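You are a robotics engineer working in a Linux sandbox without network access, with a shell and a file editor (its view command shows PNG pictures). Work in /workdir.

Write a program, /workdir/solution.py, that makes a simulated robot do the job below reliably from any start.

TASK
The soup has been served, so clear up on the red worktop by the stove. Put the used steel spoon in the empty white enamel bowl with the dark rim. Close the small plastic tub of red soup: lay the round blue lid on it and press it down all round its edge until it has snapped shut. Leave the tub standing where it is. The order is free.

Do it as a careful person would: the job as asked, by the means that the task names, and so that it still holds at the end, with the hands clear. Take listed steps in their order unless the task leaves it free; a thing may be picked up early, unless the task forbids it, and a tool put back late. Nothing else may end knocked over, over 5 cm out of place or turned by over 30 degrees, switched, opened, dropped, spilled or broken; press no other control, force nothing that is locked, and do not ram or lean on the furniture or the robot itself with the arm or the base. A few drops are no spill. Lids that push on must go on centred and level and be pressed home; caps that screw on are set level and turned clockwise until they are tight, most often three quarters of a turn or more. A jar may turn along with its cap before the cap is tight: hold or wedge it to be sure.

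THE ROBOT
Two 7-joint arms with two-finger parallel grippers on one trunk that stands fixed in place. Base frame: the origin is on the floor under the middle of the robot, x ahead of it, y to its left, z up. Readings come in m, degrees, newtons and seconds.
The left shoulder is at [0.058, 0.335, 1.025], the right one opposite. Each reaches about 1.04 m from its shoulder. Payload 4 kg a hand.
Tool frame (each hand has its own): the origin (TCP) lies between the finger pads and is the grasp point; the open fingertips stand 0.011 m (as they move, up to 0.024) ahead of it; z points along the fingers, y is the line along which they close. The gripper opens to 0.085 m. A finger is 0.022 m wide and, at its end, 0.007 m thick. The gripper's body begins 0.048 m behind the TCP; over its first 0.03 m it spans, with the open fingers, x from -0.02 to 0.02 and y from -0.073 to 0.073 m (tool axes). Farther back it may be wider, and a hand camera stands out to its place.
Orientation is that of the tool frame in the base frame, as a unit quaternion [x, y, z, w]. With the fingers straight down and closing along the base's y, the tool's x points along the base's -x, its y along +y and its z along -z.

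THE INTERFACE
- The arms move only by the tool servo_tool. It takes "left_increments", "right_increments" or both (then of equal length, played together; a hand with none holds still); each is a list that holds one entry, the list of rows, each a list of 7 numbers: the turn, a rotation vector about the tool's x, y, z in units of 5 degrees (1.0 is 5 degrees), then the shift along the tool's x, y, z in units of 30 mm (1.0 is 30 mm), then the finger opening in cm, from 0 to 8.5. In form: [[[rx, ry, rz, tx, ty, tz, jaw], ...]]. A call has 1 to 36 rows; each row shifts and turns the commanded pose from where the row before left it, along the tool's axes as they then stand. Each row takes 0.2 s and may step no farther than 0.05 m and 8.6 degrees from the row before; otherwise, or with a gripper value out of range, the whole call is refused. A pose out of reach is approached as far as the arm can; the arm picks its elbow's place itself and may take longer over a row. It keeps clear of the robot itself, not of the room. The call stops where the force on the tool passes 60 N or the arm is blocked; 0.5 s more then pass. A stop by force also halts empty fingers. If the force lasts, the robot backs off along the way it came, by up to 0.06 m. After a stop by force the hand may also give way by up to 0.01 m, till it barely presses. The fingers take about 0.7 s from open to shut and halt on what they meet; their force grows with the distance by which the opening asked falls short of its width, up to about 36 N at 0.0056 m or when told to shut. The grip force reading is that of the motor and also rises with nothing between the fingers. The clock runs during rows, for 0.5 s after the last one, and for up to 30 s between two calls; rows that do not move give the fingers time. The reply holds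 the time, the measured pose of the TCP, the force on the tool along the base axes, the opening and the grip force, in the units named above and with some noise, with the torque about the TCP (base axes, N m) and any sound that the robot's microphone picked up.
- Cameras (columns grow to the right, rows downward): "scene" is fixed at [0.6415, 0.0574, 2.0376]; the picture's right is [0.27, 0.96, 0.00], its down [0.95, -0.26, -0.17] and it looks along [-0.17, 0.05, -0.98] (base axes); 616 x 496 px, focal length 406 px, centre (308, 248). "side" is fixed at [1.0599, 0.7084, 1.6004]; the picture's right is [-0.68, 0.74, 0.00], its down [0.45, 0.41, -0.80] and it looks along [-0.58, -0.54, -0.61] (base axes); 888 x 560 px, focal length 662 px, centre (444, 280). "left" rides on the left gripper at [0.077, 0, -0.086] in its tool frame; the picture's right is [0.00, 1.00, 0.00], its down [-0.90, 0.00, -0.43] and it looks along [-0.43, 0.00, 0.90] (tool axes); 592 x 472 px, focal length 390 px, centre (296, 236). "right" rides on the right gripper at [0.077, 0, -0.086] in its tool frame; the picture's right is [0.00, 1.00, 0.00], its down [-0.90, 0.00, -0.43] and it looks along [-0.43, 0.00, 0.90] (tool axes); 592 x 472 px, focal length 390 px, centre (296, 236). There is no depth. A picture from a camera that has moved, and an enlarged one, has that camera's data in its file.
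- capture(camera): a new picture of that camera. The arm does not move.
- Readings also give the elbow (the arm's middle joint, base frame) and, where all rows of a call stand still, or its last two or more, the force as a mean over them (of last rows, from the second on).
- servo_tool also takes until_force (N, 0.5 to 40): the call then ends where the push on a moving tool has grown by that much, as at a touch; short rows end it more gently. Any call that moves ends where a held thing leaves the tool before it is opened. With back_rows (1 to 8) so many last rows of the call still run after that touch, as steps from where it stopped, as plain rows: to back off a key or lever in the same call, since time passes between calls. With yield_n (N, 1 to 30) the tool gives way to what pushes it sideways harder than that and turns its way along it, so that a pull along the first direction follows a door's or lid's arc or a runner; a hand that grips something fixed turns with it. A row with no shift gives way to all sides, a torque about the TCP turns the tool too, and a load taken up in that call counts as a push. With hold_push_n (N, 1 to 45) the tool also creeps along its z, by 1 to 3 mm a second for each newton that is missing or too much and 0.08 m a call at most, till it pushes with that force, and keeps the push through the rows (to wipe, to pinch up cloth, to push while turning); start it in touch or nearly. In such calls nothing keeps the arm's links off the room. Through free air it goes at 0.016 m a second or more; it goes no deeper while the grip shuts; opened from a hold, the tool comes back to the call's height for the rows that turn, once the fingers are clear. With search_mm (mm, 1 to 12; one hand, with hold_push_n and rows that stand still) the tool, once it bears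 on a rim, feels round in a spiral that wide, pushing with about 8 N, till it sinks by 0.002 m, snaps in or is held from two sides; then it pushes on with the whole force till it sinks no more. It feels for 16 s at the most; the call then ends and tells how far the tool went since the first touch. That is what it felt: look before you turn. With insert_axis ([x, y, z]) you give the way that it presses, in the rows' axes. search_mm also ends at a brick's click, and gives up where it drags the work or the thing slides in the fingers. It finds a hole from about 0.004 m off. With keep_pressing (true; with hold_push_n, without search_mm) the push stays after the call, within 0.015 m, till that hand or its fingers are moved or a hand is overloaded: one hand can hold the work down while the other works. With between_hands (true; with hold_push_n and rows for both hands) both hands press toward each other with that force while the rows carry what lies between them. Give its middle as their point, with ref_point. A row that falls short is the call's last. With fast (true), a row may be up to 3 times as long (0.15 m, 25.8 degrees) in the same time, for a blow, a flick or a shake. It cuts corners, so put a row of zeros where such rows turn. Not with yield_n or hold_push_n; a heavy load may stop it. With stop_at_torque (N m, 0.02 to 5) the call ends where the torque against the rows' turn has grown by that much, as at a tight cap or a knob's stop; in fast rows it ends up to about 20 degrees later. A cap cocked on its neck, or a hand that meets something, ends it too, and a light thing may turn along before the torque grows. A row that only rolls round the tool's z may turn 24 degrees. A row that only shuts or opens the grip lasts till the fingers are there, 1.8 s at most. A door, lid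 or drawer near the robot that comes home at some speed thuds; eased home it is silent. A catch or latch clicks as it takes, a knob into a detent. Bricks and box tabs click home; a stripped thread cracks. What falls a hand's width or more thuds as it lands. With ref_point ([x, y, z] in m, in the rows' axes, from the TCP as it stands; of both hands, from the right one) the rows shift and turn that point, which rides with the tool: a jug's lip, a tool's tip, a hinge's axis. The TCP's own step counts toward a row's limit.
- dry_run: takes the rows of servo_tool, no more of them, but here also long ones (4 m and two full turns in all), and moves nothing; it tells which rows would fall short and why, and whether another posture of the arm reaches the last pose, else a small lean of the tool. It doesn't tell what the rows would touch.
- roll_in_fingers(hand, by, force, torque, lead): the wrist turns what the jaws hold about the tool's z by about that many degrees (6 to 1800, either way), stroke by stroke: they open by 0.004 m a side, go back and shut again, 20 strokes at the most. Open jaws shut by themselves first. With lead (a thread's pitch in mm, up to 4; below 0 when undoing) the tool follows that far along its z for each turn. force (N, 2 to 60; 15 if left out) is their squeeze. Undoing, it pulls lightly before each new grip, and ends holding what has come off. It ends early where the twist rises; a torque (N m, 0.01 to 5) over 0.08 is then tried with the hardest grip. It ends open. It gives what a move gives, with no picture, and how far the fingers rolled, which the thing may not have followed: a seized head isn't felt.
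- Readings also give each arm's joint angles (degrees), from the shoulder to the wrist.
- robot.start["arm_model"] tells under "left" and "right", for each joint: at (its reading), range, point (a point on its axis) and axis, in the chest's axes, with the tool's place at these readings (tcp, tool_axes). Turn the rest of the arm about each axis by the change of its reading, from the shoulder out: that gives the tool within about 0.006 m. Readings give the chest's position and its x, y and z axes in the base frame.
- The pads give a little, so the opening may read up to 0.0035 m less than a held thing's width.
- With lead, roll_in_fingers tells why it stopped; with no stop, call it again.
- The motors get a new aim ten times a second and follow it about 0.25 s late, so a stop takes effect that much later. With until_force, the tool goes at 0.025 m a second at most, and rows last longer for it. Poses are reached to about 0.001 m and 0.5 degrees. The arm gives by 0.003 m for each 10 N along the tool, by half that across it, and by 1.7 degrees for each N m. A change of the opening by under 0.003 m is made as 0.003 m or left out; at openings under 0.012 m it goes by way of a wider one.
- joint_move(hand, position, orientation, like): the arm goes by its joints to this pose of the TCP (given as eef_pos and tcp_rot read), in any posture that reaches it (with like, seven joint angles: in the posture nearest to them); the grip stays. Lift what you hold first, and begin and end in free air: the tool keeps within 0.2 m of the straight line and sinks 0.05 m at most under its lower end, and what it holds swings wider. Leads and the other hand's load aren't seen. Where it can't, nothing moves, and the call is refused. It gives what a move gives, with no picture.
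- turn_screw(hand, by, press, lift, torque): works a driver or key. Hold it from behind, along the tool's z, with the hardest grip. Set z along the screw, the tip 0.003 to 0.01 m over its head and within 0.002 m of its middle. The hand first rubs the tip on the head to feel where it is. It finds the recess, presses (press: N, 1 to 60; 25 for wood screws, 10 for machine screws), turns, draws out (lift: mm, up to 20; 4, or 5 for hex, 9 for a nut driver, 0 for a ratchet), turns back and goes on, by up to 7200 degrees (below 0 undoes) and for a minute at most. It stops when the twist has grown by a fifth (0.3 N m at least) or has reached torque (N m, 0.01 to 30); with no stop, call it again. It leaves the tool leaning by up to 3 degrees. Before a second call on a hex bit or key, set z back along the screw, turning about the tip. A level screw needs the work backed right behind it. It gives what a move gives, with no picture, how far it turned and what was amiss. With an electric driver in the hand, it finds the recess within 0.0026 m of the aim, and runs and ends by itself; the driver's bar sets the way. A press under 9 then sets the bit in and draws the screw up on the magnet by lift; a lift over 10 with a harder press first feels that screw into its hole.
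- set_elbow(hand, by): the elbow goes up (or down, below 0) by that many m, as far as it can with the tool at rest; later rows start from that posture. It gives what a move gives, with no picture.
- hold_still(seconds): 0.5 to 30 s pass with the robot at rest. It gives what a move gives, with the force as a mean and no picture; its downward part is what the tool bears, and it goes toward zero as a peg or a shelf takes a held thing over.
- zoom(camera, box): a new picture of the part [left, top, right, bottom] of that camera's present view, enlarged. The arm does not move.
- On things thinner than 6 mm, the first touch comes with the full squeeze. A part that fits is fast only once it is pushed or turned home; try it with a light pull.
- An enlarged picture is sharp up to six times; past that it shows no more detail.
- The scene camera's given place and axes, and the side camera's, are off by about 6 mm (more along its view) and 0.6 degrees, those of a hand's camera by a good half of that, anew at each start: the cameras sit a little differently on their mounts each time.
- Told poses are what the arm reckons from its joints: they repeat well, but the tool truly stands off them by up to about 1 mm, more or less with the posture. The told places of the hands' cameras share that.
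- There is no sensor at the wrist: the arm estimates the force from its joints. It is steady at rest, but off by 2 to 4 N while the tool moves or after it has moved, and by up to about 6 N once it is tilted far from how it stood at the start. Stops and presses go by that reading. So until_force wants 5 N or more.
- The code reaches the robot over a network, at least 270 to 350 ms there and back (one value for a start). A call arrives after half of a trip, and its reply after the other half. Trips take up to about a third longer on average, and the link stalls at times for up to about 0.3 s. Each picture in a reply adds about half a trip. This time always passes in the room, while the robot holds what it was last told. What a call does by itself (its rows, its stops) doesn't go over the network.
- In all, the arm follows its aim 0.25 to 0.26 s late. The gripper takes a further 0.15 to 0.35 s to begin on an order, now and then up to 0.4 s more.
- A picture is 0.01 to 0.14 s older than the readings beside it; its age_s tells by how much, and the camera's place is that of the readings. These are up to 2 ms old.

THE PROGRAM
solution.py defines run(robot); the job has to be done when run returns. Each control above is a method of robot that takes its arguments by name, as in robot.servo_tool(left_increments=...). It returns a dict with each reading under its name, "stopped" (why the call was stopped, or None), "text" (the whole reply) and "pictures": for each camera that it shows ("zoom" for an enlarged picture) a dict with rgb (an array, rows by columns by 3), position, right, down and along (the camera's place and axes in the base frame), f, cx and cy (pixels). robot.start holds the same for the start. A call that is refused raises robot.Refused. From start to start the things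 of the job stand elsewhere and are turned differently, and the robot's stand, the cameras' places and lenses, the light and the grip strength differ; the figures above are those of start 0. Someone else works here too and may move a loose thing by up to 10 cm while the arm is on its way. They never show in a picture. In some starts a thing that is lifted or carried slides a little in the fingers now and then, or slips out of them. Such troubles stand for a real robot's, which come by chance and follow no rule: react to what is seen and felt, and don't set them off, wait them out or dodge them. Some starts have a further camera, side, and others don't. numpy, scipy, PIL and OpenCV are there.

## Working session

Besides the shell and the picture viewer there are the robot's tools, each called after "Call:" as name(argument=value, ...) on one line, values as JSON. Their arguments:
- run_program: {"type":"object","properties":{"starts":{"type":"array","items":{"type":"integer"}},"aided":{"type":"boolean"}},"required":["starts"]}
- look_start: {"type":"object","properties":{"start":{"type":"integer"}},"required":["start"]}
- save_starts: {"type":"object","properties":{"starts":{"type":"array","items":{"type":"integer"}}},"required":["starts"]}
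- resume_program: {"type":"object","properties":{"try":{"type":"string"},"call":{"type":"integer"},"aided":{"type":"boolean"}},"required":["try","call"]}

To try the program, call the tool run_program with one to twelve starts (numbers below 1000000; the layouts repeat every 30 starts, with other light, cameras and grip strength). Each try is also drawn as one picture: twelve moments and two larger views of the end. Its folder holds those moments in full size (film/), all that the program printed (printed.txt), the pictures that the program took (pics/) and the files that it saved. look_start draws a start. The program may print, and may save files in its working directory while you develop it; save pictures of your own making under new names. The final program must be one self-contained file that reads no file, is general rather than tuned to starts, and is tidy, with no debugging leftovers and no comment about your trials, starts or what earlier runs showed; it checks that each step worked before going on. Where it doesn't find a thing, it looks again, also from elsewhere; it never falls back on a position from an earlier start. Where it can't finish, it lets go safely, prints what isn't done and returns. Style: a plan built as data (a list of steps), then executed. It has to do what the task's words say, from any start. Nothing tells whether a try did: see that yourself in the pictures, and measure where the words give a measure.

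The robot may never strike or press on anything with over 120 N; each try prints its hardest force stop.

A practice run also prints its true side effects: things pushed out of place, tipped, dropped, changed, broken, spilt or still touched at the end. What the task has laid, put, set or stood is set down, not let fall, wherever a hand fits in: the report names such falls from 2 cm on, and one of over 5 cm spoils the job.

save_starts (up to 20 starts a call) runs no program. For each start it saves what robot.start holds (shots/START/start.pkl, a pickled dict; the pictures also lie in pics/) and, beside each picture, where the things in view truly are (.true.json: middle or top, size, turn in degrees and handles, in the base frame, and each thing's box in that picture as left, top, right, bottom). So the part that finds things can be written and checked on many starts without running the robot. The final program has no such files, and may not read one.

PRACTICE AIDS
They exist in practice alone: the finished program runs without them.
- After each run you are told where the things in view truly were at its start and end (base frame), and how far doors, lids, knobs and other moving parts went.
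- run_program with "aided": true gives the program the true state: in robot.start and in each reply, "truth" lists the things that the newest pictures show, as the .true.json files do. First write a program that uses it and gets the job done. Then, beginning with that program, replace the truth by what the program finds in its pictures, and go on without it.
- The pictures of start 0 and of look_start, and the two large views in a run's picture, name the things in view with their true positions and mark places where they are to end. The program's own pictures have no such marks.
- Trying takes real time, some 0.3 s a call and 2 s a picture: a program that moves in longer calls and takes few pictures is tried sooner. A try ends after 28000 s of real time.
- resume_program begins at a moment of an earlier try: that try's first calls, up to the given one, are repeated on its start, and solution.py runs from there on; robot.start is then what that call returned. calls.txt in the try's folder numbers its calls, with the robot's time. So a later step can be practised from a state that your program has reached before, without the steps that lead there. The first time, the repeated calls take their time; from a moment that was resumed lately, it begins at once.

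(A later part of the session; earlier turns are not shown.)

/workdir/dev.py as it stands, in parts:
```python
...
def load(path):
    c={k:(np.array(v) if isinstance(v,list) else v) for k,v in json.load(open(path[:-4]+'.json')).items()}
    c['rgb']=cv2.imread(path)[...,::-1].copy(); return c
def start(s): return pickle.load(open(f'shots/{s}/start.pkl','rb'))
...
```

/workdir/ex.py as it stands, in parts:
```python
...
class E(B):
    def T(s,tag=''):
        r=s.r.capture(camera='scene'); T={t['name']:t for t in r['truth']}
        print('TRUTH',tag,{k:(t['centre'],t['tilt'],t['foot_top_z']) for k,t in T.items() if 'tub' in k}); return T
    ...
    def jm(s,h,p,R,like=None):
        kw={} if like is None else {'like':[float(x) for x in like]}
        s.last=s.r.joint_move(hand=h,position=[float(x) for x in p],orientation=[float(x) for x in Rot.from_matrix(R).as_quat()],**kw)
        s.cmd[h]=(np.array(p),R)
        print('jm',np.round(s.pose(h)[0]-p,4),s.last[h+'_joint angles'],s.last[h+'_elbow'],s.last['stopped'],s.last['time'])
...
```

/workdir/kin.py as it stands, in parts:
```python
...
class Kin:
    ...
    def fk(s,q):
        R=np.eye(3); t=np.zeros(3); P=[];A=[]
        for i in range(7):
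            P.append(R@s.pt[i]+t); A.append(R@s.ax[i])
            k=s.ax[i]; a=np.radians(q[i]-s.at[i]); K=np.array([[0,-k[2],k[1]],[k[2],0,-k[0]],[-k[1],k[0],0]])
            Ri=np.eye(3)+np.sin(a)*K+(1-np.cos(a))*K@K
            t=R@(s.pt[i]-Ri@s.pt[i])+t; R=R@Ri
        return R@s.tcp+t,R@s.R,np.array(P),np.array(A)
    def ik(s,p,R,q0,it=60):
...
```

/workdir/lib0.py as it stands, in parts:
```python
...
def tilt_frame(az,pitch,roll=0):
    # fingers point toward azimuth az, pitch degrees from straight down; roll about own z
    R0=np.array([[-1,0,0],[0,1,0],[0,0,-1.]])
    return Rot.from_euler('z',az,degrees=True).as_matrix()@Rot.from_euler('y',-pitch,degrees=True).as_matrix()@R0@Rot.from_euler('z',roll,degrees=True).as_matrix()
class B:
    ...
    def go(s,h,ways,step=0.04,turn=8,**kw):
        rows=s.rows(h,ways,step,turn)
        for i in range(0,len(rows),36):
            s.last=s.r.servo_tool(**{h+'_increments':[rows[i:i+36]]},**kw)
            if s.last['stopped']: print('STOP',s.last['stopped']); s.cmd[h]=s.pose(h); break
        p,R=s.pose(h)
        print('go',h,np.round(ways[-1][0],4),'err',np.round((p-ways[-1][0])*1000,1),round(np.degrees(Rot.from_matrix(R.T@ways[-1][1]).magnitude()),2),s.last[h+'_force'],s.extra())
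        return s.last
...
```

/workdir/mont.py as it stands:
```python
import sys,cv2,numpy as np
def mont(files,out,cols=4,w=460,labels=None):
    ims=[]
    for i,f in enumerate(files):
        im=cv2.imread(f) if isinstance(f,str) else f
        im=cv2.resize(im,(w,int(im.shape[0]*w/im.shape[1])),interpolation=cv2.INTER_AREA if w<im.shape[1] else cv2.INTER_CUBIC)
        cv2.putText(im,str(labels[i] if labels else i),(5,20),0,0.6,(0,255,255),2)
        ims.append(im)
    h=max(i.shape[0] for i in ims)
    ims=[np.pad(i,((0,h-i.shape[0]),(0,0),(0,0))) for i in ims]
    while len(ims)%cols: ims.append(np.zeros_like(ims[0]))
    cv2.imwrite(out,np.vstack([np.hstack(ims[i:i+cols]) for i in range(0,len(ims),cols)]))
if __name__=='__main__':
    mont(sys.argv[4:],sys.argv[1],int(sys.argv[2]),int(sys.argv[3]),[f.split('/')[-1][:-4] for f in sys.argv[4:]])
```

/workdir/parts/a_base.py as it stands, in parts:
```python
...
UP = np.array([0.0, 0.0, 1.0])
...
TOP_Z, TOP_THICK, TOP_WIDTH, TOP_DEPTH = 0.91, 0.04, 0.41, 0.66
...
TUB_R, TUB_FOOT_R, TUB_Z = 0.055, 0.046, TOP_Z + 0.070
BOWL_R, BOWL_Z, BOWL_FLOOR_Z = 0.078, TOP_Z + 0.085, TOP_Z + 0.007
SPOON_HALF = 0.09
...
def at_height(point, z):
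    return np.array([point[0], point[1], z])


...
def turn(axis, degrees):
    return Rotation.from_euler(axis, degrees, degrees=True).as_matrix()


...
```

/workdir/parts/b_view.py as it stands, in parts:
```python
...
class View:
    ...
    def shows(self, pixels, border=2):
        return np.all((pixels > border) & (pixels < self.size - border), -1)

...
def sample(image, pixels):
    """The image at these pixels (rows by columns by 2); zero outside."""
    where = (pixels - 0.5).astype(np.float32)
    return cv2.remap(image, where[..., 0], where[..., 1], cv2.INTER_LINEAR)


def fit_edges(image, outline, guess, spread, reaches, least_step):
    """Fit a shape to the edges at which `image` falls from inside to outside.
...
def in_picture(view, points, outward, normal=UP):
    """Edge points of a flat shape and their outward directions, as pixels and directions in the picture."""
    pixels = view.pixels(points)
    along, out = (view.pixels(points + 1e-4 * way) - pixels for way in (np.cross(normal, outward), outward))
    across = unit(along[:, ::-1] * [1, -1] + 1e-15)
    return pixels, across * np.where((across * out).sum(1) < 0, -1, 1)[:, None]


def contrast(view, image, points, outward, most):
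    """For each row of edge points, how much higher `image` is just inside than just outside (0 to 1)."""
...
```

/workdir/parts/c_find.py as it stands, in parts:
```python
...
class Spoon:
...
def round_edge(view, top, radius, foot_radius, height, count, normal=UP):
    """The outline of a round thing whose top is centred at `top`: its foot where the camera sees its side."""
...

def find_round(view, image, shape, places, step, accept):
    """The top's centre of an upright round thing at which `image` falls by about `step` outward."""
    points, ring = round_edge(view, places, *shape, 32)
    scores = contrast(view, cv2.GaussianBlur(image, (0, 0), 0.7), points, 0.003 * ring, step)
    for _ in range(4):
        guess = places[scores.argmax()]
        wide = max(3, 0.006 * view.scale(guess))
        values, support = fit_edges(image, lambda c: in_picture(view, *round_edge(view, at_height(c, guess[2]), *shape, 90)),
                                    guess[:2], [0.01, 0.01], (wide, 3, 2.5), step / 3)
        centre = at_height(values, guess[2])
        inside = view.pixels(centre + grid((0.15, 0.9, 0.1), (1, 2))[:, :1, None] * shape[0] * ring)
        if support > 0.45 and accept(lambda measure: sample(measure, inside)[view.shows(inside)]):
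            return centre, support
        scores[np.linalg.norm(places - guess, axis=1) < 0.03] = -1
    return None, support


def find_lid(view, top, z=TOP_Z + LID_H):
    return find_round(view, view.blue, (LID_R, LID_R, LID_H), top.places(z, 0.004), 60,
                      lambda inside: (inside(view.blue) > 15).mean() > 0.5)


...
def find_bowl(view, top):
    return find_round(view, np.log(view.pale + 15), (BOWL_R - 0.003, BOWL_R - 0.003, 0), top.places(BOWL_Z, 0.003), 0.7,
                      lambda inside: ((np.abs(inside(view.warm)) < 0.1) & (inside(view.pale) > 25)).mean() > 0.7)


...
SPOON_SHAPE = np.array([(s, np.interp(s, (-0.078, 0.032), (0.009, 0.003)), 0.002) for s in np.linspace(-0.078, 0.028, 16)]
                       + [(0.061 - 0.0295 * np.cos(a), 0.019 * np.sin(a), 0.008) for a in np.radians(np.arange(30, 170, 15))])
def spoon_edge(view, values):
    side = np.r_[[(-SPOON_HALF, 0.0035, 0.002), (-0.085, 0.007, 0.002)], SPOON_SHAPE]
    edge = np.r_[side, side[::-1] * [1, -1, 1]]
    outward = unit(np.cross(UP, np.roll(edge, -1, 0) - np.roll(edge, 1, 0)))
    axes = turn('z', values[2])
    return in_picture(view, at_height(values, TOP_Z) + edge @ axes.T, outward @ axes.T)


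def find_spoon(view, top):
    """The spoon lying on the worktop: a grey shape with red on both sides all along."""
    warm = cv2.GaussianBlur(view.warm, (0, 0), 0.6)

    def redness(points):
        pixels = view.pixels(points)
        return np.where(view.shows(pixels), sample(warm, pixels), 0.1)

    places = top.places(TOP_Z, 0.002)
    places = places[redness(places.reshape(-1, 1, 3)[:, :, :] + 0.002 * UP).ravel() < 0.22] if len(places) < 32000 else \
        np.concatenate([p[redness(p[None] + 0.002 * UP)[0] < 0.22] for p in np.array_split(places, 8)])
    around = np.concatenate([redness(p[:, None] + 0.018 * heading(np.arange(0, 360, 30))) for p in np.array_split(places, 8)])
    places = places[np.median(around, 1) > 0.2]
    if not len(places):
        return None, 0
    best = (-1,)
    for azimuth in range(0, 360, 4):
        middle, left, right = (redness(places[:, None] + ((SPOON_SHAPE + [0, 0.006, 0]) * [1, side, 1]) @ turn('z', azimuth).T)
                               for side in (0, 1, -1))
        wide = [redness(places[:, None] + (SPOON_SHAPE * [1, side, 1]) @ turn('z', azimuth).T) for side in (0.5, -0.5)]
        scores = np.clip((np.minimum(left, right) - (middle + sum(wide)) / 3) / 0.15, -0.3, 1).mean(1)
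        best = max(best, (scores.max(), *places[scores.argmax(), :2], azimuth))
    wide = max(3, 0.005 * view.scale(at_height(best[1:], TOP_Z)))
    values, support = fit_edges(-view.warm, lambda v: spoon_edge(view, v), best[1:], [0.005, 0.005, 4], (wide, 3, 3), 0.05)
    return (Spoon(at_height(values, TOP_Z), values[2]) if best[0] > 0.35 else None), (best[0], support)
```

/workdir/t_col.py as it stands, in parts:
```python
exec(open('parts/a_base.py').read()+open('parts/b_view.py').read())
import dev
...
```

View /workdir/tmp/a.png

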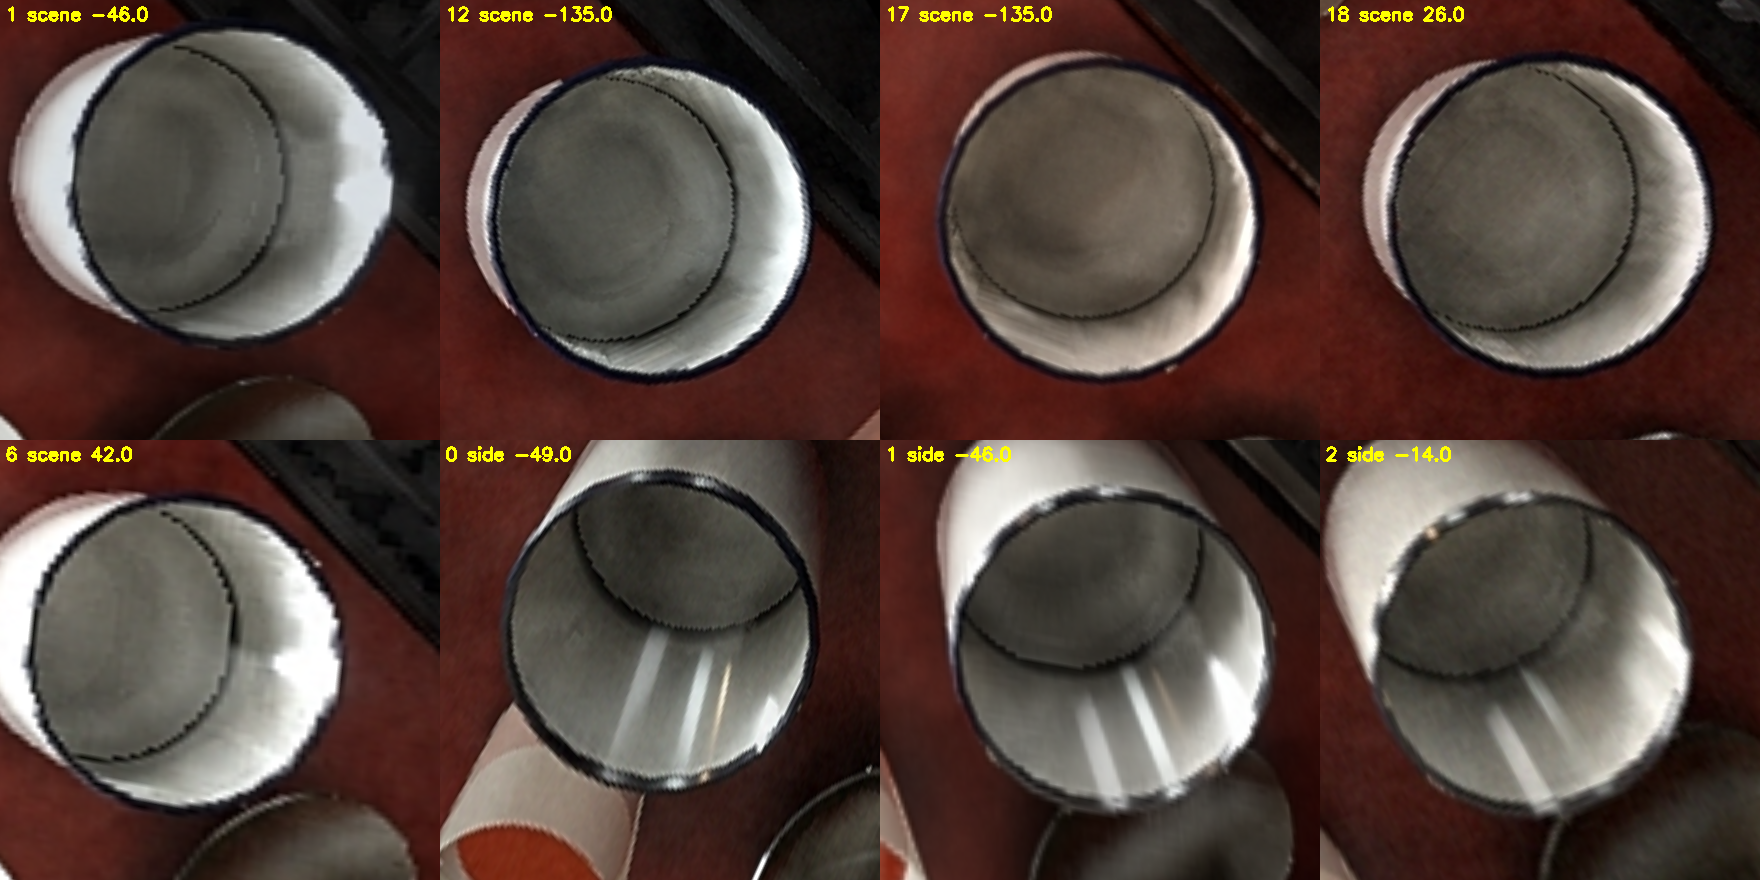

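```bash
cd /workdir; python3 - <<'E'
s=open('parts/c_find.py').read()
a=s.index('def find_round'); b=s.index('def find_lid')
s=s[:a]+'''def fit_round(view, image, shape, guess, step, reach=0.006):
    """Where an upright round thing near `guess` is, from the edges at which `image` falls outward."""
    radius, foot_radius, height = shape

    def outline(v):
        return in_picture(view, *round_edge(view, at_height(v, guess[2]), radius + v[2], foot_radius + v[2], height, 90))

    scale = view.scale(guess)
    values, support = fit_edges(image, outline, [*guess[:2], 0], [0.01, 0.01, 0.001],
                                np.maximum(3, np.array([reach, 0.003, 0.002]) * scale), step / 3)
    return at_height(values, guess[2]), support


def find_round(view, image, shape, places, step, accept):
    """The top's centre of the round thing with this shape whose inside passes `accept`."""
    points, ring = round_edge(view, places, *shape, 32)
    scores = contrast(view, cv2.GaussianBlur(image, (0, 0), 0.7), points, 0.003 * ring, step)
    for _ in range(4):
        guess = places[scores.argmax()]
        centre, support = fit_round(view, image, shape, guess, step)
        inside = view.pixels(centre + np.linspace(0.15, 0.85, 8)[:, None, None] * shape[0] * ring)
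        if support > 0.45 and accept(lambda measure: sample(measure, inside)[view.shows(inside)]):
            return centre, support
        scores[np.linalg.norm(places - guess, axis=1) < 0.03] = -1
    return None, support


'''+s[b:]
s=s.replace("(BOWL_R - 0.003, BOWL_R - 0.003, 0), top.places(BOWL_Z, 0.003)","(BOWL_R, BOWL_R, 0), top.places(BOWL_Z, 0.003)")
a=s.index('def find_spoon')
s=s[:a]+'''def find_spoon(view, top):
    """The spoon lying on the worktop: a grey shape with red on both sides all along."""
    pace, border = 0.0015, 0.13
    u, v = np.meshgrid(np.arange(-border, TOP_DEPTH, pace), np.arange(-border, TOP_WIDTH + border, pace))
    places = top.corner + 0.003 * UP + u[..., None] * top.u + v[..., None] * top.v
    pixels = view.pixels(places)
    red = np.where(view.shows(pixels), sample(cv2.GaussianBlur(view.warm, (0, 0), 0.6), pixels), 0.1).astype(np.float32)
    surround = cv2.blur(red, (21, 21))
    rows, columns = np.nonzero((red < surround - 0.06) & (red == cv2.erode(red, np.ones((1, 3), np.uint8))) |
                               (red < surround - 0.06) & (red == cv2.erode(red, np.ones((3, 1), np.uint8))))
    keep = (surround[rows, columns] > 0.13) & (np.minimum(u, v)[rows, columns] > -0.02)
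    keep &= (u[rows, columns] < TOP_DEPTH - 0.11) & (v[rows, columns] < TOP_WIDTH + 0.02)
    rows, columns, best = rows[keep], columns[keep], (0,)
    for azimuth in range(0, 360 if keep.any() else 0, 4):
        def redness(share, beyond):
            shape = np.c_[SPOON_SHAPE[:, 0], share * SPOON_SHAPE[:, 1] + beyond] @ turn('z', azimuth)[:2, :2].T
            steps = np.round(shape / pace).astype(int)
            return red[rows[:, None] + steps[:, 1], columns[:, None] + steps[:, 0]]

        inside = (redness(-0.5, 0) + redness(0, 0) + redness(0.5, 0)) / 3
        scores = np.clip((np.minimum(redness(1, 0.006), redness(-1, -0.006)) - inside) / 0.2, -0.3, 1).mean(1)
        k = scores.argmax()
        best = max(best, (scores[k], *places[rows[k], columns[k], :2], azimuth + top.azimuth))
    if best[0] < 0.4:
        return None, (best[0], 0)
    reaches = np.maximum(3, np.array([0.008, 0.004, 0.002]) * view.scale(at_height(best[1:], TOP_Z)))
    values, support = fit_edges(-view.warm, lambda v: spoon_edge(view, v), best[1:], [0.005, 0.005, 4], reaches, 0.05)
    return Spoon(at_height(values, TOP_Z), values[2]), (best[0], support)
'''
open('parts/c_find.py','w').write(s)
s=open('parts/a_base.py').read().replace("0.078, TOP_Z + 0.085","0.076, TOP_Z + 0.084")
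open('parts/a_base.py','w').write(s)
E
export OMP_NUM_THREADS=1 OPENBLAS_NUM_THREADS=1; (python3 t_find.py scene 0 40 > tmp/f1.txt &  python3 t_find.py side 0 20 > tmp/f2.txt; python3 t_find.py right 0 20 > tmp/f3.txt; wait); cut -d'|' -f1,4,5 tmp/f1.txt; cat tmp/f2.txt tmp/f3.txt
```

```text
0 top [491. -16.] -44.7 0.89 (0.6s) | owl [-6.   1.1] 0.83 | sp [-5.4  1.  -1.4] [89. 89.] (0.3s)
1 top [430.  -4.] -44.6 0.97 (0.6s) | owl [ 6.9 18.3] 0.94 | sp [-0.2 21.1  0.4] [ 96. 100.] (0.3s)
2 top [427. -91.] -45.6 0.94 (0.5s) | owl [-3.  -7.6] 1.00 | sp [-2.3 -5.5 -0.7] [ 92. 100.] (0.3s)
3 top [477. -62.] -44.9 1.00 (0.6s) | owl [11.6 -6.7] 1.00 | sp [10.3 -6.5 -0.4] [98. 95.] (0.4s)
4 top [414.  32.] -45.1 0.81 (0.6s) | owl [19.8  9.3] 1.00 | sp [19.9 10.5  0.6] [98. 82.] (0.3s)
5 top [522. -27.] -44.3 0.94 (0.6s) | owl [13.9  5.2] 0.89 | sp [9.1 4.5 0.7] [100.  98.] (0.3s)
6 top [492. -22.] -45.1 0.96 (0.6s) | owl [-16.3   2.7] 0.99 | sp [-18.    1.9   0.1] [89. 89.] (0.3s)
7 top [476. -60.] -44.8 0.94 (0.6s) | owl [ 6.2 -0.9] 0.97 | sp [ 4.2 -0.9  0.7] [99. 80.] (0.3s)
8 top [423. -21.] -45.2 0.93 (0.6s) | owl [-2.7 -5.3] 1.00 | sp [-3.8 -4.  -0. ] [ 99. 100.] (0.3s)
9 top [462. -43.] -44.8 1.00 (0.6s) | owl [-1.9 10.4] 1.00 | sp [-3.8 10.7  0.4] [100. 100.] (0.8s)
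10 top [514. -24.] -44.8 1.00 (0.7s) | owl [ 8.6 -1.5] 0.99 | sp [ 7.2 -2.5 -0.7] [100.  98.] (1.1s)
11 top [470.  20.] -45.4 0.90 (0.9s) | owl [ 7.1 -2.6] 1.00 | sp [ 6.9 -0.4 -0.1] [100. 100.] (0.5s)
12 top [456. -50.] -45.3 0.99 (0.8s) | owl [-3.7 -0. ] 1.00 | sp [-5.9  1.9 -0.6] [ 99. 100.] (0.3s)
13 top [473. -49.] -44.6 0.81 (0.6s) | owl [1.1 3.7] 1.00 | sp [ 1.8  0.6 -0.1] [93. 95.] (0.4s)
14 top [465. -70.] -45.0 0.89 (0.6s) | owl [  0.7 -15.8] 1.00 | sp [ -0.6 -16.   -0.3] [ 98. 100.] (0.7s)
15 top [475. -49.] -44.7 1.00 (0.6s) | owl [9.2 9.1] 0.89 | sp [5.9 9.7 0.6] [98. 91.] (0.3s)
16 top [392. -55.] -44.7 0.95 (0.6s) | owl [-7.2  2.1] 0.99 | sp [-9.1  0.6  0.3] [86. 71.] (0.3s)
17 top [324. -49.] -45.3 0.81 (0.6s) | owl [ 0.7 -0.8] 1.00 | sp [ 1.   1.5 -0.4] [87. 61.] (0.6s)
18 top [436. -16.] -45.4 0.91 (0.6s) | owl [6.5 2.1] 0.99 | sp [ 4.5  5.1 -0.4] [97. 98.] (0.5s)
19 top [507. -24.] -44.3 0.97 (0.6s) | owl [3.4 0.5] 1.00 | sp [ 1.5 -1.6  0.4] [ 99. 100.] (1.0s)
20 top [428. -16.] -45.3 0.89 (0.9s) | owl [-0.4 -0.2] 1.00 | sp [-2.6  0.9 -0.3] [98. 93.] (1.0s)
21 top [456. -42.] -45.2 0.85 (0.9s) | owl [-5.9  4.9] 1.00 | sp [-5.8  7.5 -0.3] [99. 91.] (0.8s)
22 top [483. -53.] -45.2 0.93 (0.9s) | owl [12.9  0.5] 0.99 | sp [13.5  0.3  0.1] [ 99. 100.] (0.8s)
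23 top [464. -47.] -44.5 1.00 (0.6s) | owl [-4.1 12. ] 0.94 | sp [-5.1 10.3  1.3] [91. 82.] (0.3s)
24 top [475. -61.] -44.8 0.91 (0.6s) | owl [ 6.5 -5.7] 1.00 | sp [ 5.2 -9.2  0.4] [ 97. 100.] (0.3s)
25 top [475. -58.] -44.7 1.00 (0.6s) | owl [4.9 0. ] 0.96 | sp [ 2.5 -2.3 -0.4] [87. 84.] (0.2s)
26 top [457. -53.] -44.5 0.93 (0.7s) | owl [-8.1  4.2] 1.00 | sp [-10.3   3.1   0.5] [97. 93.] (0.3s)
27 top [436. -78.] -45.1 0.88 (0.6s) | owl [3.  7.1] 0.79 | sp [ 3.4  7.4 -0.6] [100.  98.] (0.6s)
28 top [460. -46.] -44.6 0.78 (0.6s) | owl [-7.6  6.2] 0.83 | sp [-6.6  4.9  0.1] [85. 93.] (0.5s)
29 top [500. -13.] -45.0 0.86 (0.7s) | owl [-1.1  1.6] 0.98 | sp [-0.6  2.2  0.5] [99. 93.] (0.9s)
30 top [493. -15.] -44.6 0.90 (0.6s) | owl [-7.6  4. ] 0.94 | sp [-8.5  3.5 -0.3] [ 93. 100.] (0.7s)
31 top [434. -24.] -45.0 0.96 (0.7s) | owl [-5.  -0.4] 0.89 | sp [-4.3 -1.4  0.4] [97. 89.] (0.6s)
32 top [437. -87.] -45.6 0.97 (0.9s) | owl [-2.4  2.7] 0.98 | sp [ 0.2  3.6 -0.8] [96. 89.] (0.4s)
33 top [468. -47.] -44.9 0.99 (0.6s) | owl [6.  4.5] 0.99 | sp [ 3.9  6.  -0.3] [98. 96.] (0.6s)
34 top [387.   6.] -44.8 0.94 (0.6s) | owl [ -1.5 -10.5] 1.00 | sp [ -4.9 -10.2   0.7] [98. 98.] (0.4s)
35 top [494.   3.] -44.3 0.97 (0.6s) | owl [-6.9 27.9] 0.99 | sp [-8.9 27.8  0.5] [100.  98.] (0.8s)
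36 top [510. -34.] -44.9 0.91 (0.6s) | owl [ 4.7 -7.9] 0.91 | sp [ 2.2 -7.1  0.3] [91. 82.] (0.7s)
37 top [477. -60.] -45.2 0.94 (0.8s) | owl [ 9.7 -3.9] 0.94 | sp [ 8.3 -2.  -0.4] [99. 93.] (0.6s)
38 top [415. -22.] -44.6 0.94 (0.8s) | owl [-12.5  -2.9] 1.00 | sp [-13.4  -3.8   0.2] [97. 98.] (1.0s)
39 top [472. -47.] -44.8 1.00 (0.9s) | owl [1.7 8.7] 1.00 | sp [1.4 9.1 0. ] [100. 100.] (1.4s)
0 top [508.   0.] -45.0 0.71 (0.9s) | lid [ 4.8 16.4] 1.00 | tub [ 1.5 19.1] 0.57 | owl [-0.3 12.9] 0.80 | sp [ 0.9  9.2 -0.6] [92. 91.] (0.6s)
1 top [452. -22.] -44.8 1.00 (0.9s) | lid [6.6 7.3] 1.00 | tub [6.2 8.5] 1.00 | owl [7.8 3.4] 0.70 | sp [6.8 6.6 0.1] [78. 88.] (0.2s)
2 top [427. -81.] -45.1 0.82 (0.5s) | lid [-3.9  4. ] 1.00 | tub [-6.9  7.3] 0.72 | owl [-0.8  0. ] 0.58 | sp [-3.1  1.8 -0.1] [94. 88.] (0.4s)
3 top [468. -52.] -44.9 0.74 (0.6s) | lid [-1.  4.] 0.98 | tub [-0.8  4.8] 0.69 | owl [-0.3  0.9] 0.84 | sp [-2.2  2.9 -0.8] [89. 95.] (0.5s)
4 top [393.  29.] -45.1 0.78 (0.6s) | lid [-4.   9.3] 0.99 | tub [-5.1 11.7] 0.97 | owl [-4.   5.3] 0.73 | sp [-4.1  7.1  0. ] [98. 96.] (0.3s)
5 top [497. -16.] -45.0 0.80 (0.5s) | lid [-3.5 -2.5] 1.00 | tub -- 0.26 | owl [-0.9 -4. ] 0.70 | sp [-1.  -2.8 -0. ] [93. 98.] (0.2s)
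6 top [506. -14.] -44.6 0.86 (0.5s) | lid [3.9 3. ] 0.99 | tub [3.8 4.9] 0.82 | owl [2.9 5. ] 0.71 | sp [1.9 1.3 0.4] [ 94. 100.] (0.5s)
7 top [466. -46.] -45.1 0.89 (0.7s) | lid [-0.7  3.9] 0.99 | tub [-0.5  7. ] 1.00 | owl [-1.3  3.1] 0.89 | sp [-1.   2.3  0.2] [84. 77.] (0.2s)
8 top [430. -12.] -44.6 0.94 (0.6s) | lid [1.2 4.5] 1.00 | tub [1.8 5.6] 1.00 | owl [3.2 3.1] 0.62 | sp [0.7 4.4 0.1] [92. 86.] (0.3s)
9 top [470. -40.] -44.9 0.82 (0.6s) | lid [ 3.1 11.2] 0.99 | tub [ 2.3 12.8] 0.93 | owl [4.8 5.6] 0.71 | sp [ 2.   8.1 -0.3] [89. 96.] (0.2s)
10 top [510.  -6.] -44.5 0.81 (0.6s) | lid [-2.6 -0.4] 1.00 | tub [-1.9  0.9] 1.00 | owl [-0.2  3.1] 0.69 | sp [-3.2 -0.5 -0. ] [99. 93.] (0.4s)
11 NO TOP 0.29 | lid [-0.2  8.7] 0.99 | tub -- 0.26 | owl [-1.9  5.9] 0.67 | sp [0.7 6.  0.2] [93. 86.] (0.3s)
12 top [465. -61.] -44.5 0.85 (0.6s) | lid [-0.7 -8.7] 1.00 | tub [-0.1 -8. ] 1.00 | owl [ 0.6 -9.8] 0.96 | sp [-0.5 -8.6 -0.3] [100. 100.] (0.3s)
13 top [474. -44.] -45.0 0.74 (0.6s) | lid [4.4 8.1] 1.00 | tub [ 4.8 10.8] 1.00 | owl [3.1 5.8] 0.71 | sp [ 1.8  5.4 -0.4] [84. 95.] (0.2s)
14 top [472. -46.] -45.1 0.62 (0.6s) | lid [5.4 6.9] 0.98 | tub [4.6 6. ] 0.93 | owl [5.2 0.2] 0.86 | sp [ 5.8  4.  -0.3] [ 96. 100.] (0.3s)
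15 top [471. -52.] -44.9 0.93 (0.7s) | lid [ 7.3 -3. ] 1.00 | tub [ 7.5 -4. ] 0.96 | owl [ 9.6 -5. ] 0.69 | sp [ 7.7 -3.7 -0.1] [98. 96.] (0.7s)
16 top [395. -42.] -45.0 0.91 (0.9s) | lid [-1.9  8. ] 1.00 | tub [-3.8  9.2] 1.00 | owl [-1.5  4.1] 0.86 | sp [-3.1  4.9 -0.1] [83. 75.] (0.8s)
17 top [329. -38.] -44.8 0.84 (1.0s) | lid [ 2.  13.5] 1.00 | tub [ 0.2 16.3] 0.79 | owl [-0.6 12.7] 0.68 | sp [ 1.7  9.4 -0.4] [ 98. 100.] (0.3s)
18 top [449. -10.] -44.7 0.76 (0.6s) | lid [17.3  7.9] 0.94 | tub [15.5  8.9] 1.00 | owl [13.8  3.2] 0.81 | sp [15.3  5.5 -0.1] [95. 96.] (0.3s)
19 top [514.   0.] -45.1 0.79 (0.6s) | lid [706.  -96.6] 1.00 | tub [-1.4  1.9] 1.00 | owl [1.8 2.3] 0.90 | sp [ 0.4  1.3 -0.6] [ 98. 100.] (0.3s)
0 top [491. -16.] -44.7 0.89 (0.6s) | lid [ 0.8 -0.1] 0.93 | tub -- 0.36 | owl -- 0.12 | sp -- [19.  0.] (0.2s)
1 top [430.  -4.] -44.6 0.97 (0.6s) | lid -- 0.18 | tub -- 0.18 | owl -- 0.09 | sp -- [18.  0.] (0.4s)
2 top [427. -91.] -45.6 0.94 (0.6s) | lid [-0.7  0.3] 0.68 | tub [-0.9  1.1] 0.47 | owl -- 0.08 | sp -- [40.  0.] (0.3s)
3 top [477. -62.] -44.9 1.00 (0.6s) | lid [0.7 0.3] 1.00 | tub -- 0.39 | owl -- 0.24 | sp -- [19.  0.] (0.8s)
4 top [414.  32.] -45.1 0.81 (0.9s) | lid -- 0.16 | tub [-1.1  0.2] 1.00 | owl -- 0.17 | sp -- [22.  0.] (0.6s)
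5 top [522. -27.] -44.3 0.94 (0.6s) | lid [1.6 1.6] 0.80 | tub -- 0.18 | owl -- 0.06 | sp -- [6. 0.] (0.3s)
6 top [492. -22.] -45.1 0.96 (0.6s) | lid [1.3 0.9] 1.00 | tub -- 0.37 | owl -- 0.16 | sp -- [16.  0.] (0.3s)
7 top [476. -60.] -44.8 0.94 (0.6s) | lid [-2.9 -0.6] 1.00 | tub -- 0.39 | owl -- 0.10 | sp -- [7. 0.] (0.3s)
8 top [423. -21.] -45.2 0.93 (0.6s) | lid -- 0.06 | tub -- 0.27 | owl -- 0.10 | sp -- [17.  0.] (0.3s)
9 top [462. -43.] -44.8 1.00 (0.7s) | lid [0.8 0.1] 1.00 | tub -- 0.36 | owl -- 0.09 | sp -- [17.  0.] (0.8s)
10 top [514. -24.] -44.8 1.00 (0.6s) | lid [-2.1  0.9] 1.00 | tub -- 0.16 | owl -- 0.13 | sp -- [6. 0.] (0.4s)
11 top [470.  20.] -45.4 0.90 (0.8s) | lid [ 1.4 -0.5] 0.58 | tub [ 1.4 -0.4] 0.48 | owl -- 0.12 | sp -- [27.  0.] (0.7s)
12 top [456. -50.] -45.3 0.99 (0.7s) | lid [ 0.6 -0.1] 1.00 | tub [1.1 0.6] 0.57 | owl -- 0.11 | sp [-0.3 -2.1  2.6] [54. 45.] (0.4s)
13 top [473. -49.] -44.6 0.81 (0.6s) | lid [-0.8 -2.2] 0.78 | tub [-1.7 -1.3] 0.90 | owl -- 0.08 | sp -- [32.  0.] (0.3s)
14 top [465. -70.] -45.0 0.89 (0.6s) | lid [0.5 1.2] 1.00 | tub [0.6 1.5] 0.59 | owl -- 0.09 | sp -- [18.  0.] (0.3s)
15 top [475. -49.] -44.7 1.00 (0.8s) | lid [0.9 0.2] 0.70 | tub -- 0.12 | owl -- 0.12 | sp -- [32.  0.] (0.3s)
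16 top [392. -55.] -44.7 0.95 (0.6s) | lid [-0.4  0. ] 1.00 | tub -- 0.17 | owl -- 0.09 | sp [-324.2 -102.4   28.3] [46. 43.] (0.5s)
17 top [324. -49.] -45.3 0.81 (0.6s) | lid [ 0.6 -1.2] 1.00 | tub [-0.8 -1.7] 1.00 | owl -- 0.22 | sp -- [25.  0.] (0.7s)
18 top [436. -16.] -45.4 0.91 (0.6s) | lid [0.4 1. ] 0.74 | tub [-0.3  0.6] 0.79 | owl -- 0.12 | sp -- [31.  0.] (0.3s)
19 top [507. -24.] -44.3 0.97 (0.6s) | lid [706.5 -98.9] 1.00 | tub -- 0.24 | owl -- 0.13 | sp -- [11.  0.] (0.3s)
```

```bash
cd /workdir; cat lib0.py kin.py ex.py > solution.py; cat >> solution.py <<'E'
def run(robot):
    b=E(robot); log=[]
    def rec(tag): 
        print(tag,b.last['left_joint angles'],b.last['left_elbow'],b.last['time']); log.append((tag,b.last['left_joint angles'],b.cmd['left']))
    print(robot.start['arm_model']['left'])
    b.jm('left',np.array([0.6,0.12,1.2]),tilt_frame(-45,35,180),[20,30,0,60,0,60,0]); rec('jm')
    for p,R in [([0.68,0.15,1.05],tilt_frame(30,30,180)),([0.8,0.1,1.12],tilt_frame(-20,55,100)),([0.7,0.1,1.1],tilt_frame(-90,40,180)),([0.85,0.1,1.12],tilt_frame(-20,60,270)),([0.6,0.12,1.2],tilt_frame(-45,35,180))]:
        c=b.cmd['left']; rows=b.rows('left',[(p,R)]); b.cmd['left']=c
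        r=robot.dry_run(left_increments=[rows]); print('DRY',{k:v for k,v in r.items() if k!='pictures'})
        b.go('left',[(p,R)]); rec('servo')
    c=b.cmd['left']; rows=b.rows('left',[([1.1,0.0,1.1],tilt_frame(-20,10,180))]); b.cmd['left']=c
    r=robot.dry_run(left_increments=[rows]); print('DRY',{k:v for k,v in r.items() if k!='pictures'})
    r=robot.dry_run(left_increments=[[[0,0,8,0,0,0,8.5]]*8]); print('DRY',{k:v for k,v in r.items() if k!='pictures'})
    robot.capture(camera='left')
    pickle.dump(log,open('log.pkl','wb'))
E
```

```text
(no output)
```

Call:
run_program(starts=[0], aided=true)

```text
start 0: the program ran to its end; ended at 28 s after 14 calls; force stops 0; side effects: none; picture: runs/016_start0/film.png
truly, at the start (base frame, m): spoon middle [0.765, 0.171, 0.914], turned 73.0 degrees; enamel bowl middle [0.849, 0.031, 0.953], turned -49.0 degrees; soup tub middle [0.765, -0.14, 0.945], turned -85.0 degrees; soup tub lid middle [0.597, -0.039, 0.915], turned -135.0 degrees
truly, at the end (base frame, m): spoon middle [0.765, 0.171, 0.914], turned 73.0 degrees; enamel bowl middle [0.849, 0.031, 0.953], turned -49.0 degrees; soup tub middle [0.765, -0.14, 0.945], turned -85.0 degrees; soup tub lid middle [0.597, -0.039, 0.915], turned -135.0 degrees
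truly, parts that move: front right burner knob turns from 0 (shut) to 170 (open) degrees: 0 at the start, 0 to 0 on the way, 0 at the end; stove-side top drawer slides from 0 (shut) to 410 (open) mm: 0 at the start, 0 to 0 on the way, 0 at the end; back right burner knob turns from 0 (shut) to 170 (open) degrees: 0 at the start, 0 to 0 on the way, 0 at the end
 [1.032, 1.048]}, {'name': 'front right burner knob', 'centre': [0.799, 0.375, 0.824], 'handles': [[0.796, 0.378, 0.824]], 'moves': 'turns', 'axis': [-0.71, 0.71, 0.0], 'pivot': [0.814, 0.36, 0.824], 'now': 0.0, 'shut_open': [0.0, 170.0]}, {'name': 'sugar shaker', 'centre': [0.841, -0.29, 0.977], 'size': [0.058, 0.058, 0.135], 'yaw': -135.0, 'tilt': 0, 'foot_top_z': [0.91, 1.045]}]}
go left [0.6  0.12 1.2 ] err [-0.1 -0.2  0. ] 0.19 [-1.2, 1.2, 0.6] []
servo [-28.9, 29.5, -74.0, 69.4, 24.0, 65.7, 8.2] [0.232, 0.436, 1.394] 26.7
DRY {'stopped': None, 'text': 'left hand would fall short: row 5, 6, 7, 8, 9, 10, 11, 12, 13, 14 (row 5: joint 4 at its end (1 is at the shoulder); short by 0.026 m and 2.0 degrees; no clear posture reaches the last pose from here)', 'left hand would fall short': 'row 5, 6, 7, 8, 9, 10, 11, 12, 13, 14 (row 5: joint 4 at its end (1 is at the shoulder); short by 0.026 m and 2.0 degrees; no clear posture reaches the last pose from here)', 'truth': [{'name': 'spoon', 'centre': [0.765, 0.171, 0.914], 'size': [0.18, 0.038, 0.009], 'yaw': 73.0, 'tilt': 0, 'foot_top_z': [0.91, 0.919]}, {'name': 'enamel bowl', 'centre': [0.849, 0.031, 0.953], 'size': [0.16, 0.156, 0.085], 'yaw': -49.0, 'tilt': 0, 'foot_top_z': [0.91, 0.995]}, {'name': 'soup tub', 'centre': [0.765, -0.14, 0.945], 'size': [0.11, 0.11, 0.07], 'yaw': -85.0, 'tilt': 0, 'foot_top_z': [0.91, 0.98]}, {'name': 'soup tub lid', 'centre': [0.597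, -0.039, 0.915], 'size': [0.119, 0.116, 0.01], 'yaw': -135.0, 'tilt': 0, 'foot_top_z': [0.91, 0.92]}]}
DRY {'stopped': None, 'text': 'left hand would fall short: row 5, 6, 7, 8 (row 5: joint 7 at its end (1 is at the shoulder); short by 0.0 m and 6.0 degrees; another posture of the arm reaches the last pose)', 'left hand would fall short': 'row 5, 6, 7, 8 (row 5: joint 7 at its end (1 is at the shoulder); short by 0.0 m and 6.0 degrees; another posture of the arm reaches the last pose)', 'truth': [{'name': 'spoon', 'centre': [0.765, 0.171, 0.914], 'size': [0.18, 0.038, 0.009], 'yaw': 73.0, 'tilt': 0, 'foot_top_z': [0.91, 0.919]}, {'name': 'enamel bowl', 'centre': [0.849, 0.031, 0.953], 'size': [0.16, 0.156, 0.085], 'yaw': -49.0, 'tilt': 0, 'foot_top_z': [0.91, 0.995]}, {'name': 'soup tub', 'centre': [0.765, -0.14, 0.945], 'size': [0.11, 0.11, 0.07], 'yaw': -85.0, 'tilt': 0, 'foot_top_z': [0.91, 0.98]}, {'name': 'soup tub lid', 'centre': [0.597, -0.039, 0.915], 'size': [0.119, 0.116, 0.01], 'yaw': -135.0, 'tilt': 0, 'foot_top_z': [0.91, 0.92]}]}
```

```bash
cd /workdir; cut -c1-420 runs/016_start0/printed.txt | sed "s/'truth.*//" ; python3 -c "
import dev
m=dev.start(0)['arm_model']['left']
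for k,v in m.items(): print(k,v)"
```

```text
{'at': [-19.25, 5.94, 27.1, 70.46, -2.79, 104.24, -134.41], 'range': [[-175.0, 175.0], [-126.0, 126.0], [-175.0, 175.0], [2.0, 145.0], [-175.0, 175.0], [-117.0, 117.0], [-175.0, 175.0]], 'point': [[0.06, 0.33, -0.1284], [0.0582, 0.3351, 0.0], [0.0767, 0.3483, 0.2092], [0.1019, 0.351, 0.4182], [0.248, 0.4908, 0.4691], [0.32, 0.564, 0.4952], [0.3201, 0.5639, 0.3277]], 'axis': [[0.0, 0.0, -1.0], [-0.3296, 0.9441, 0.0], 
jm [ 0.0002 -0.0001  0.0002] [-8.9, 17.6, -30.0, 70.0, -7.7, 63.4, 28.9] [0.1808, 0.3551, 1.4269] None 9.2
jm [-8.9, 17.6, -30.0, 70.0, -7.7, 63.4, 28.9] [0.1808, 0.3551, 1.4269] 9.2
DRY {'stopped': None, 'text': 'every row is in reach', 'every row is in reach': '', 
go left [0.68 0.15 1.05] err [-0.2  0.  -0.3] 0.28 [0.4, -1.6, 2.8] []
servo [28.9, 34.9, 2.2, 64.6, 26.0, 65.9, -65.1] [0.2728, 0.218, 1.3701] 12.6
DRY {'stopped': None, 'text': 'every row is in reach', 'every row is in reach': '', 
go left [0.8  0.1  1.12] err [-0.3 -0.6  0.3] 0.15 [0.5, -0.9, 3.0] []
servo [11.1, 31.8, -8.3, 74.3, 3.0, 19.0, -78.1] [0.278, 0.2933, 1.383] 15.5
DRY {'stopped': None, 'text': 'every row is in reach', 'every row is in reach': '', 
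go left [0.7 0.1 1.1] err [-0.6 -0.2 -0.4] 0.13 [0.1, 1.2, 2.2] []
servo [-9.5, 62.3, -79.4, 28.0, 30.2, 92.8, 62.6] [0.423, 0.401, 1.2261] 20.4
DRY {'stopped': None, 'text': 'every row is in reach', 'every row is in reach': '', 
go left [0.85 0.1  1.12] err [-0.5 -0.6  0.4] 0.27 [-1.7, 0.5, 2.3] []
servo [-10.5, 47.7, -55.8, 67.4, 75.0, 29.7, 46.6] [0.3609, 0.3941, 1.312] 23.5
DRY {'stopped': None, 'text': 'every row is in reach', 'every row is in reach': '', 
go left [0.6  0.12 1.2 ] err [-0.1 -0.2  0. ] 0.19 [-1.2, 1.2, 0.6] []
servo [-28.9, 29.5, -74.0, 69.4, 24.0, 65.7, 8.2] [0.232, 0.436, 1.394] 26.7
DRY {'stopped': None, 'text': 'left hand would fall short: row 5, 6, 7, 8, 9, 10, 11, 12, 13, 14 (row 5: joint 4 at its end (1 is at the shoulder); short by 0.026 m and 2.0 degrees; no clear posture reaches the last pose from here)', 'left hand would fall short': 'row 5, 6, 7, 8, 9, 10, 11, 12, 13, 14 (row 5: joint 4 at its end (1 is at the shoulder); short by 0.026 m and 2.0 degrees; no clear posture reaches the las
DRY {'stopped': None, 'text': 'left hand would fall short: row 5, 6, 7, 8 (row 5: joint 7 at its end (1 is at the shoulder); short by 0.0 m and 6.0 degrees; another posture of the arm reaches the last pose)', 'left hand would fall short': 'row 5, 6, 7, 8 (row 5: joint 7 at its end (1 is at the shoulder); short by 0.0 m and 6.0 degrees; another posture of the arm reaches the last pose)', 
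at [-19.25, 5.94, 27.1, 70.46, -2.79, 104.24, -134.41]
range [[-175.0, 175.0], [-126.0, 126.0], [-175.0, 175.0], [2.0, 145.0], [-175.0, 175.0], [-117.0, 117.0], [-175.0, 175.0]]
point [[0.06, 0.33, -0.1284], [0.0582, 0.3351, 0.0], [0.0767, 0.3483, 0.2092], [0.1019, 0.351, 0.4182], [0.248, 0.4908, 0.4691], [0.32, 0.564, 0.4952], [0.3201, 0.5639, 0.3277]]
axis [[0.0, 0.0, -1.0], [-0.3296, 0.9441, 0.0], [0.0978, 0.0341, 0.9946], [-0.7213, 0.6911, 0.0472], [0.6789, 0.6918, 0.2458], [-0.7137, 0.7004, 0.0], [-0.0001, -0.0001, -1.0]]
slides [False, False, False, False, False, False, False]
tcp [0.3201, 0.5638, 0.1857]
tool_axes [[-1.0, 0.0008, 0.0001], [0.0008, 1.0, -0.0001], [-0.0001, -0.0001, -1.0]]
```

View /workdir/runs/016_start0/film.png

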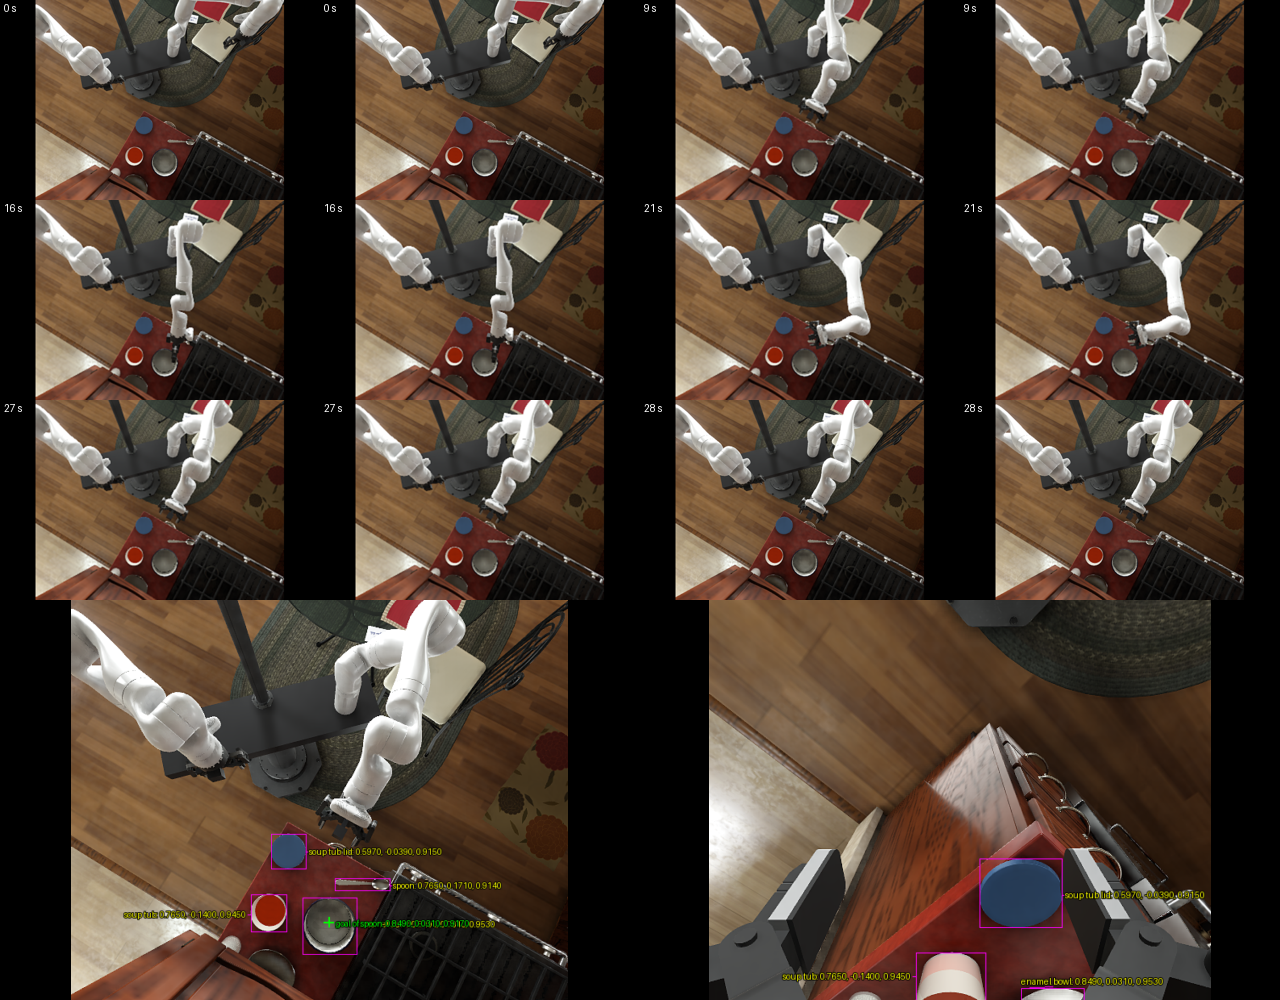

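```bash
cd /workdir; cat > tmp/t.py <<'E'
import sys; sys.path.insert(0,'.')
import dev,pickle,numpy as np
from kin import *
K=Kin(dev.start(0),'left'); L=pickle.load(open('runs/016_start0/log.pkl','rb'))
for a,b in zip(L,L[1:]):
    q=np.array(a[1]); (p,R),(p2,R2)=a[2],b[2]; rv=Rot.from_matrix(R.T@R2).as_rotvec()
    for t in np.linspace(0,1,30): q,e=K.ik(p+t*(p2-p),R@Rot.from_rotvec(t*rv).as_matrix(),q)
    print(np.round(q),b[1],np.round(K.fk(q)[2][3]-K.fk(b[1])[2][3],3))
E
python3 tmp/t.py
```

```text
[ 29.  35.   2.  65.  26.  66. -65.] [28.9, 34.9, 2.2, 64.6, 26.0, 65.9, -65.1] [-0.     0.001  0.001]
[ 11.  32.  -8.  74.   2.  19. -77.] [11.1, 31.8, -8.3, 74.3, 3.0, 19.0, -78.1] [ 0.    -0.001 -0.   ]
[ -9.  63. -81.  27.  32.  93.  62.] [-9.5, 62.3, -79.4, 28.0, 30.2, 92.8, 62.6] [ 0.002 -0.002 -0.002]
[-10.  47. -54.  68.  73.  28.  47.] [-10.5, 47.7, -55.8, 67.4, 75.0, 29.7, 46.6] [-0.002 -0.002  0.003]
[-29.  30. -74.  69.  24.  66.   8.] [-28.9, 29.5, -74.0, 69.4, 24.0, 65.7, 8.2] [ 0.001  0.001 -0.001]
```

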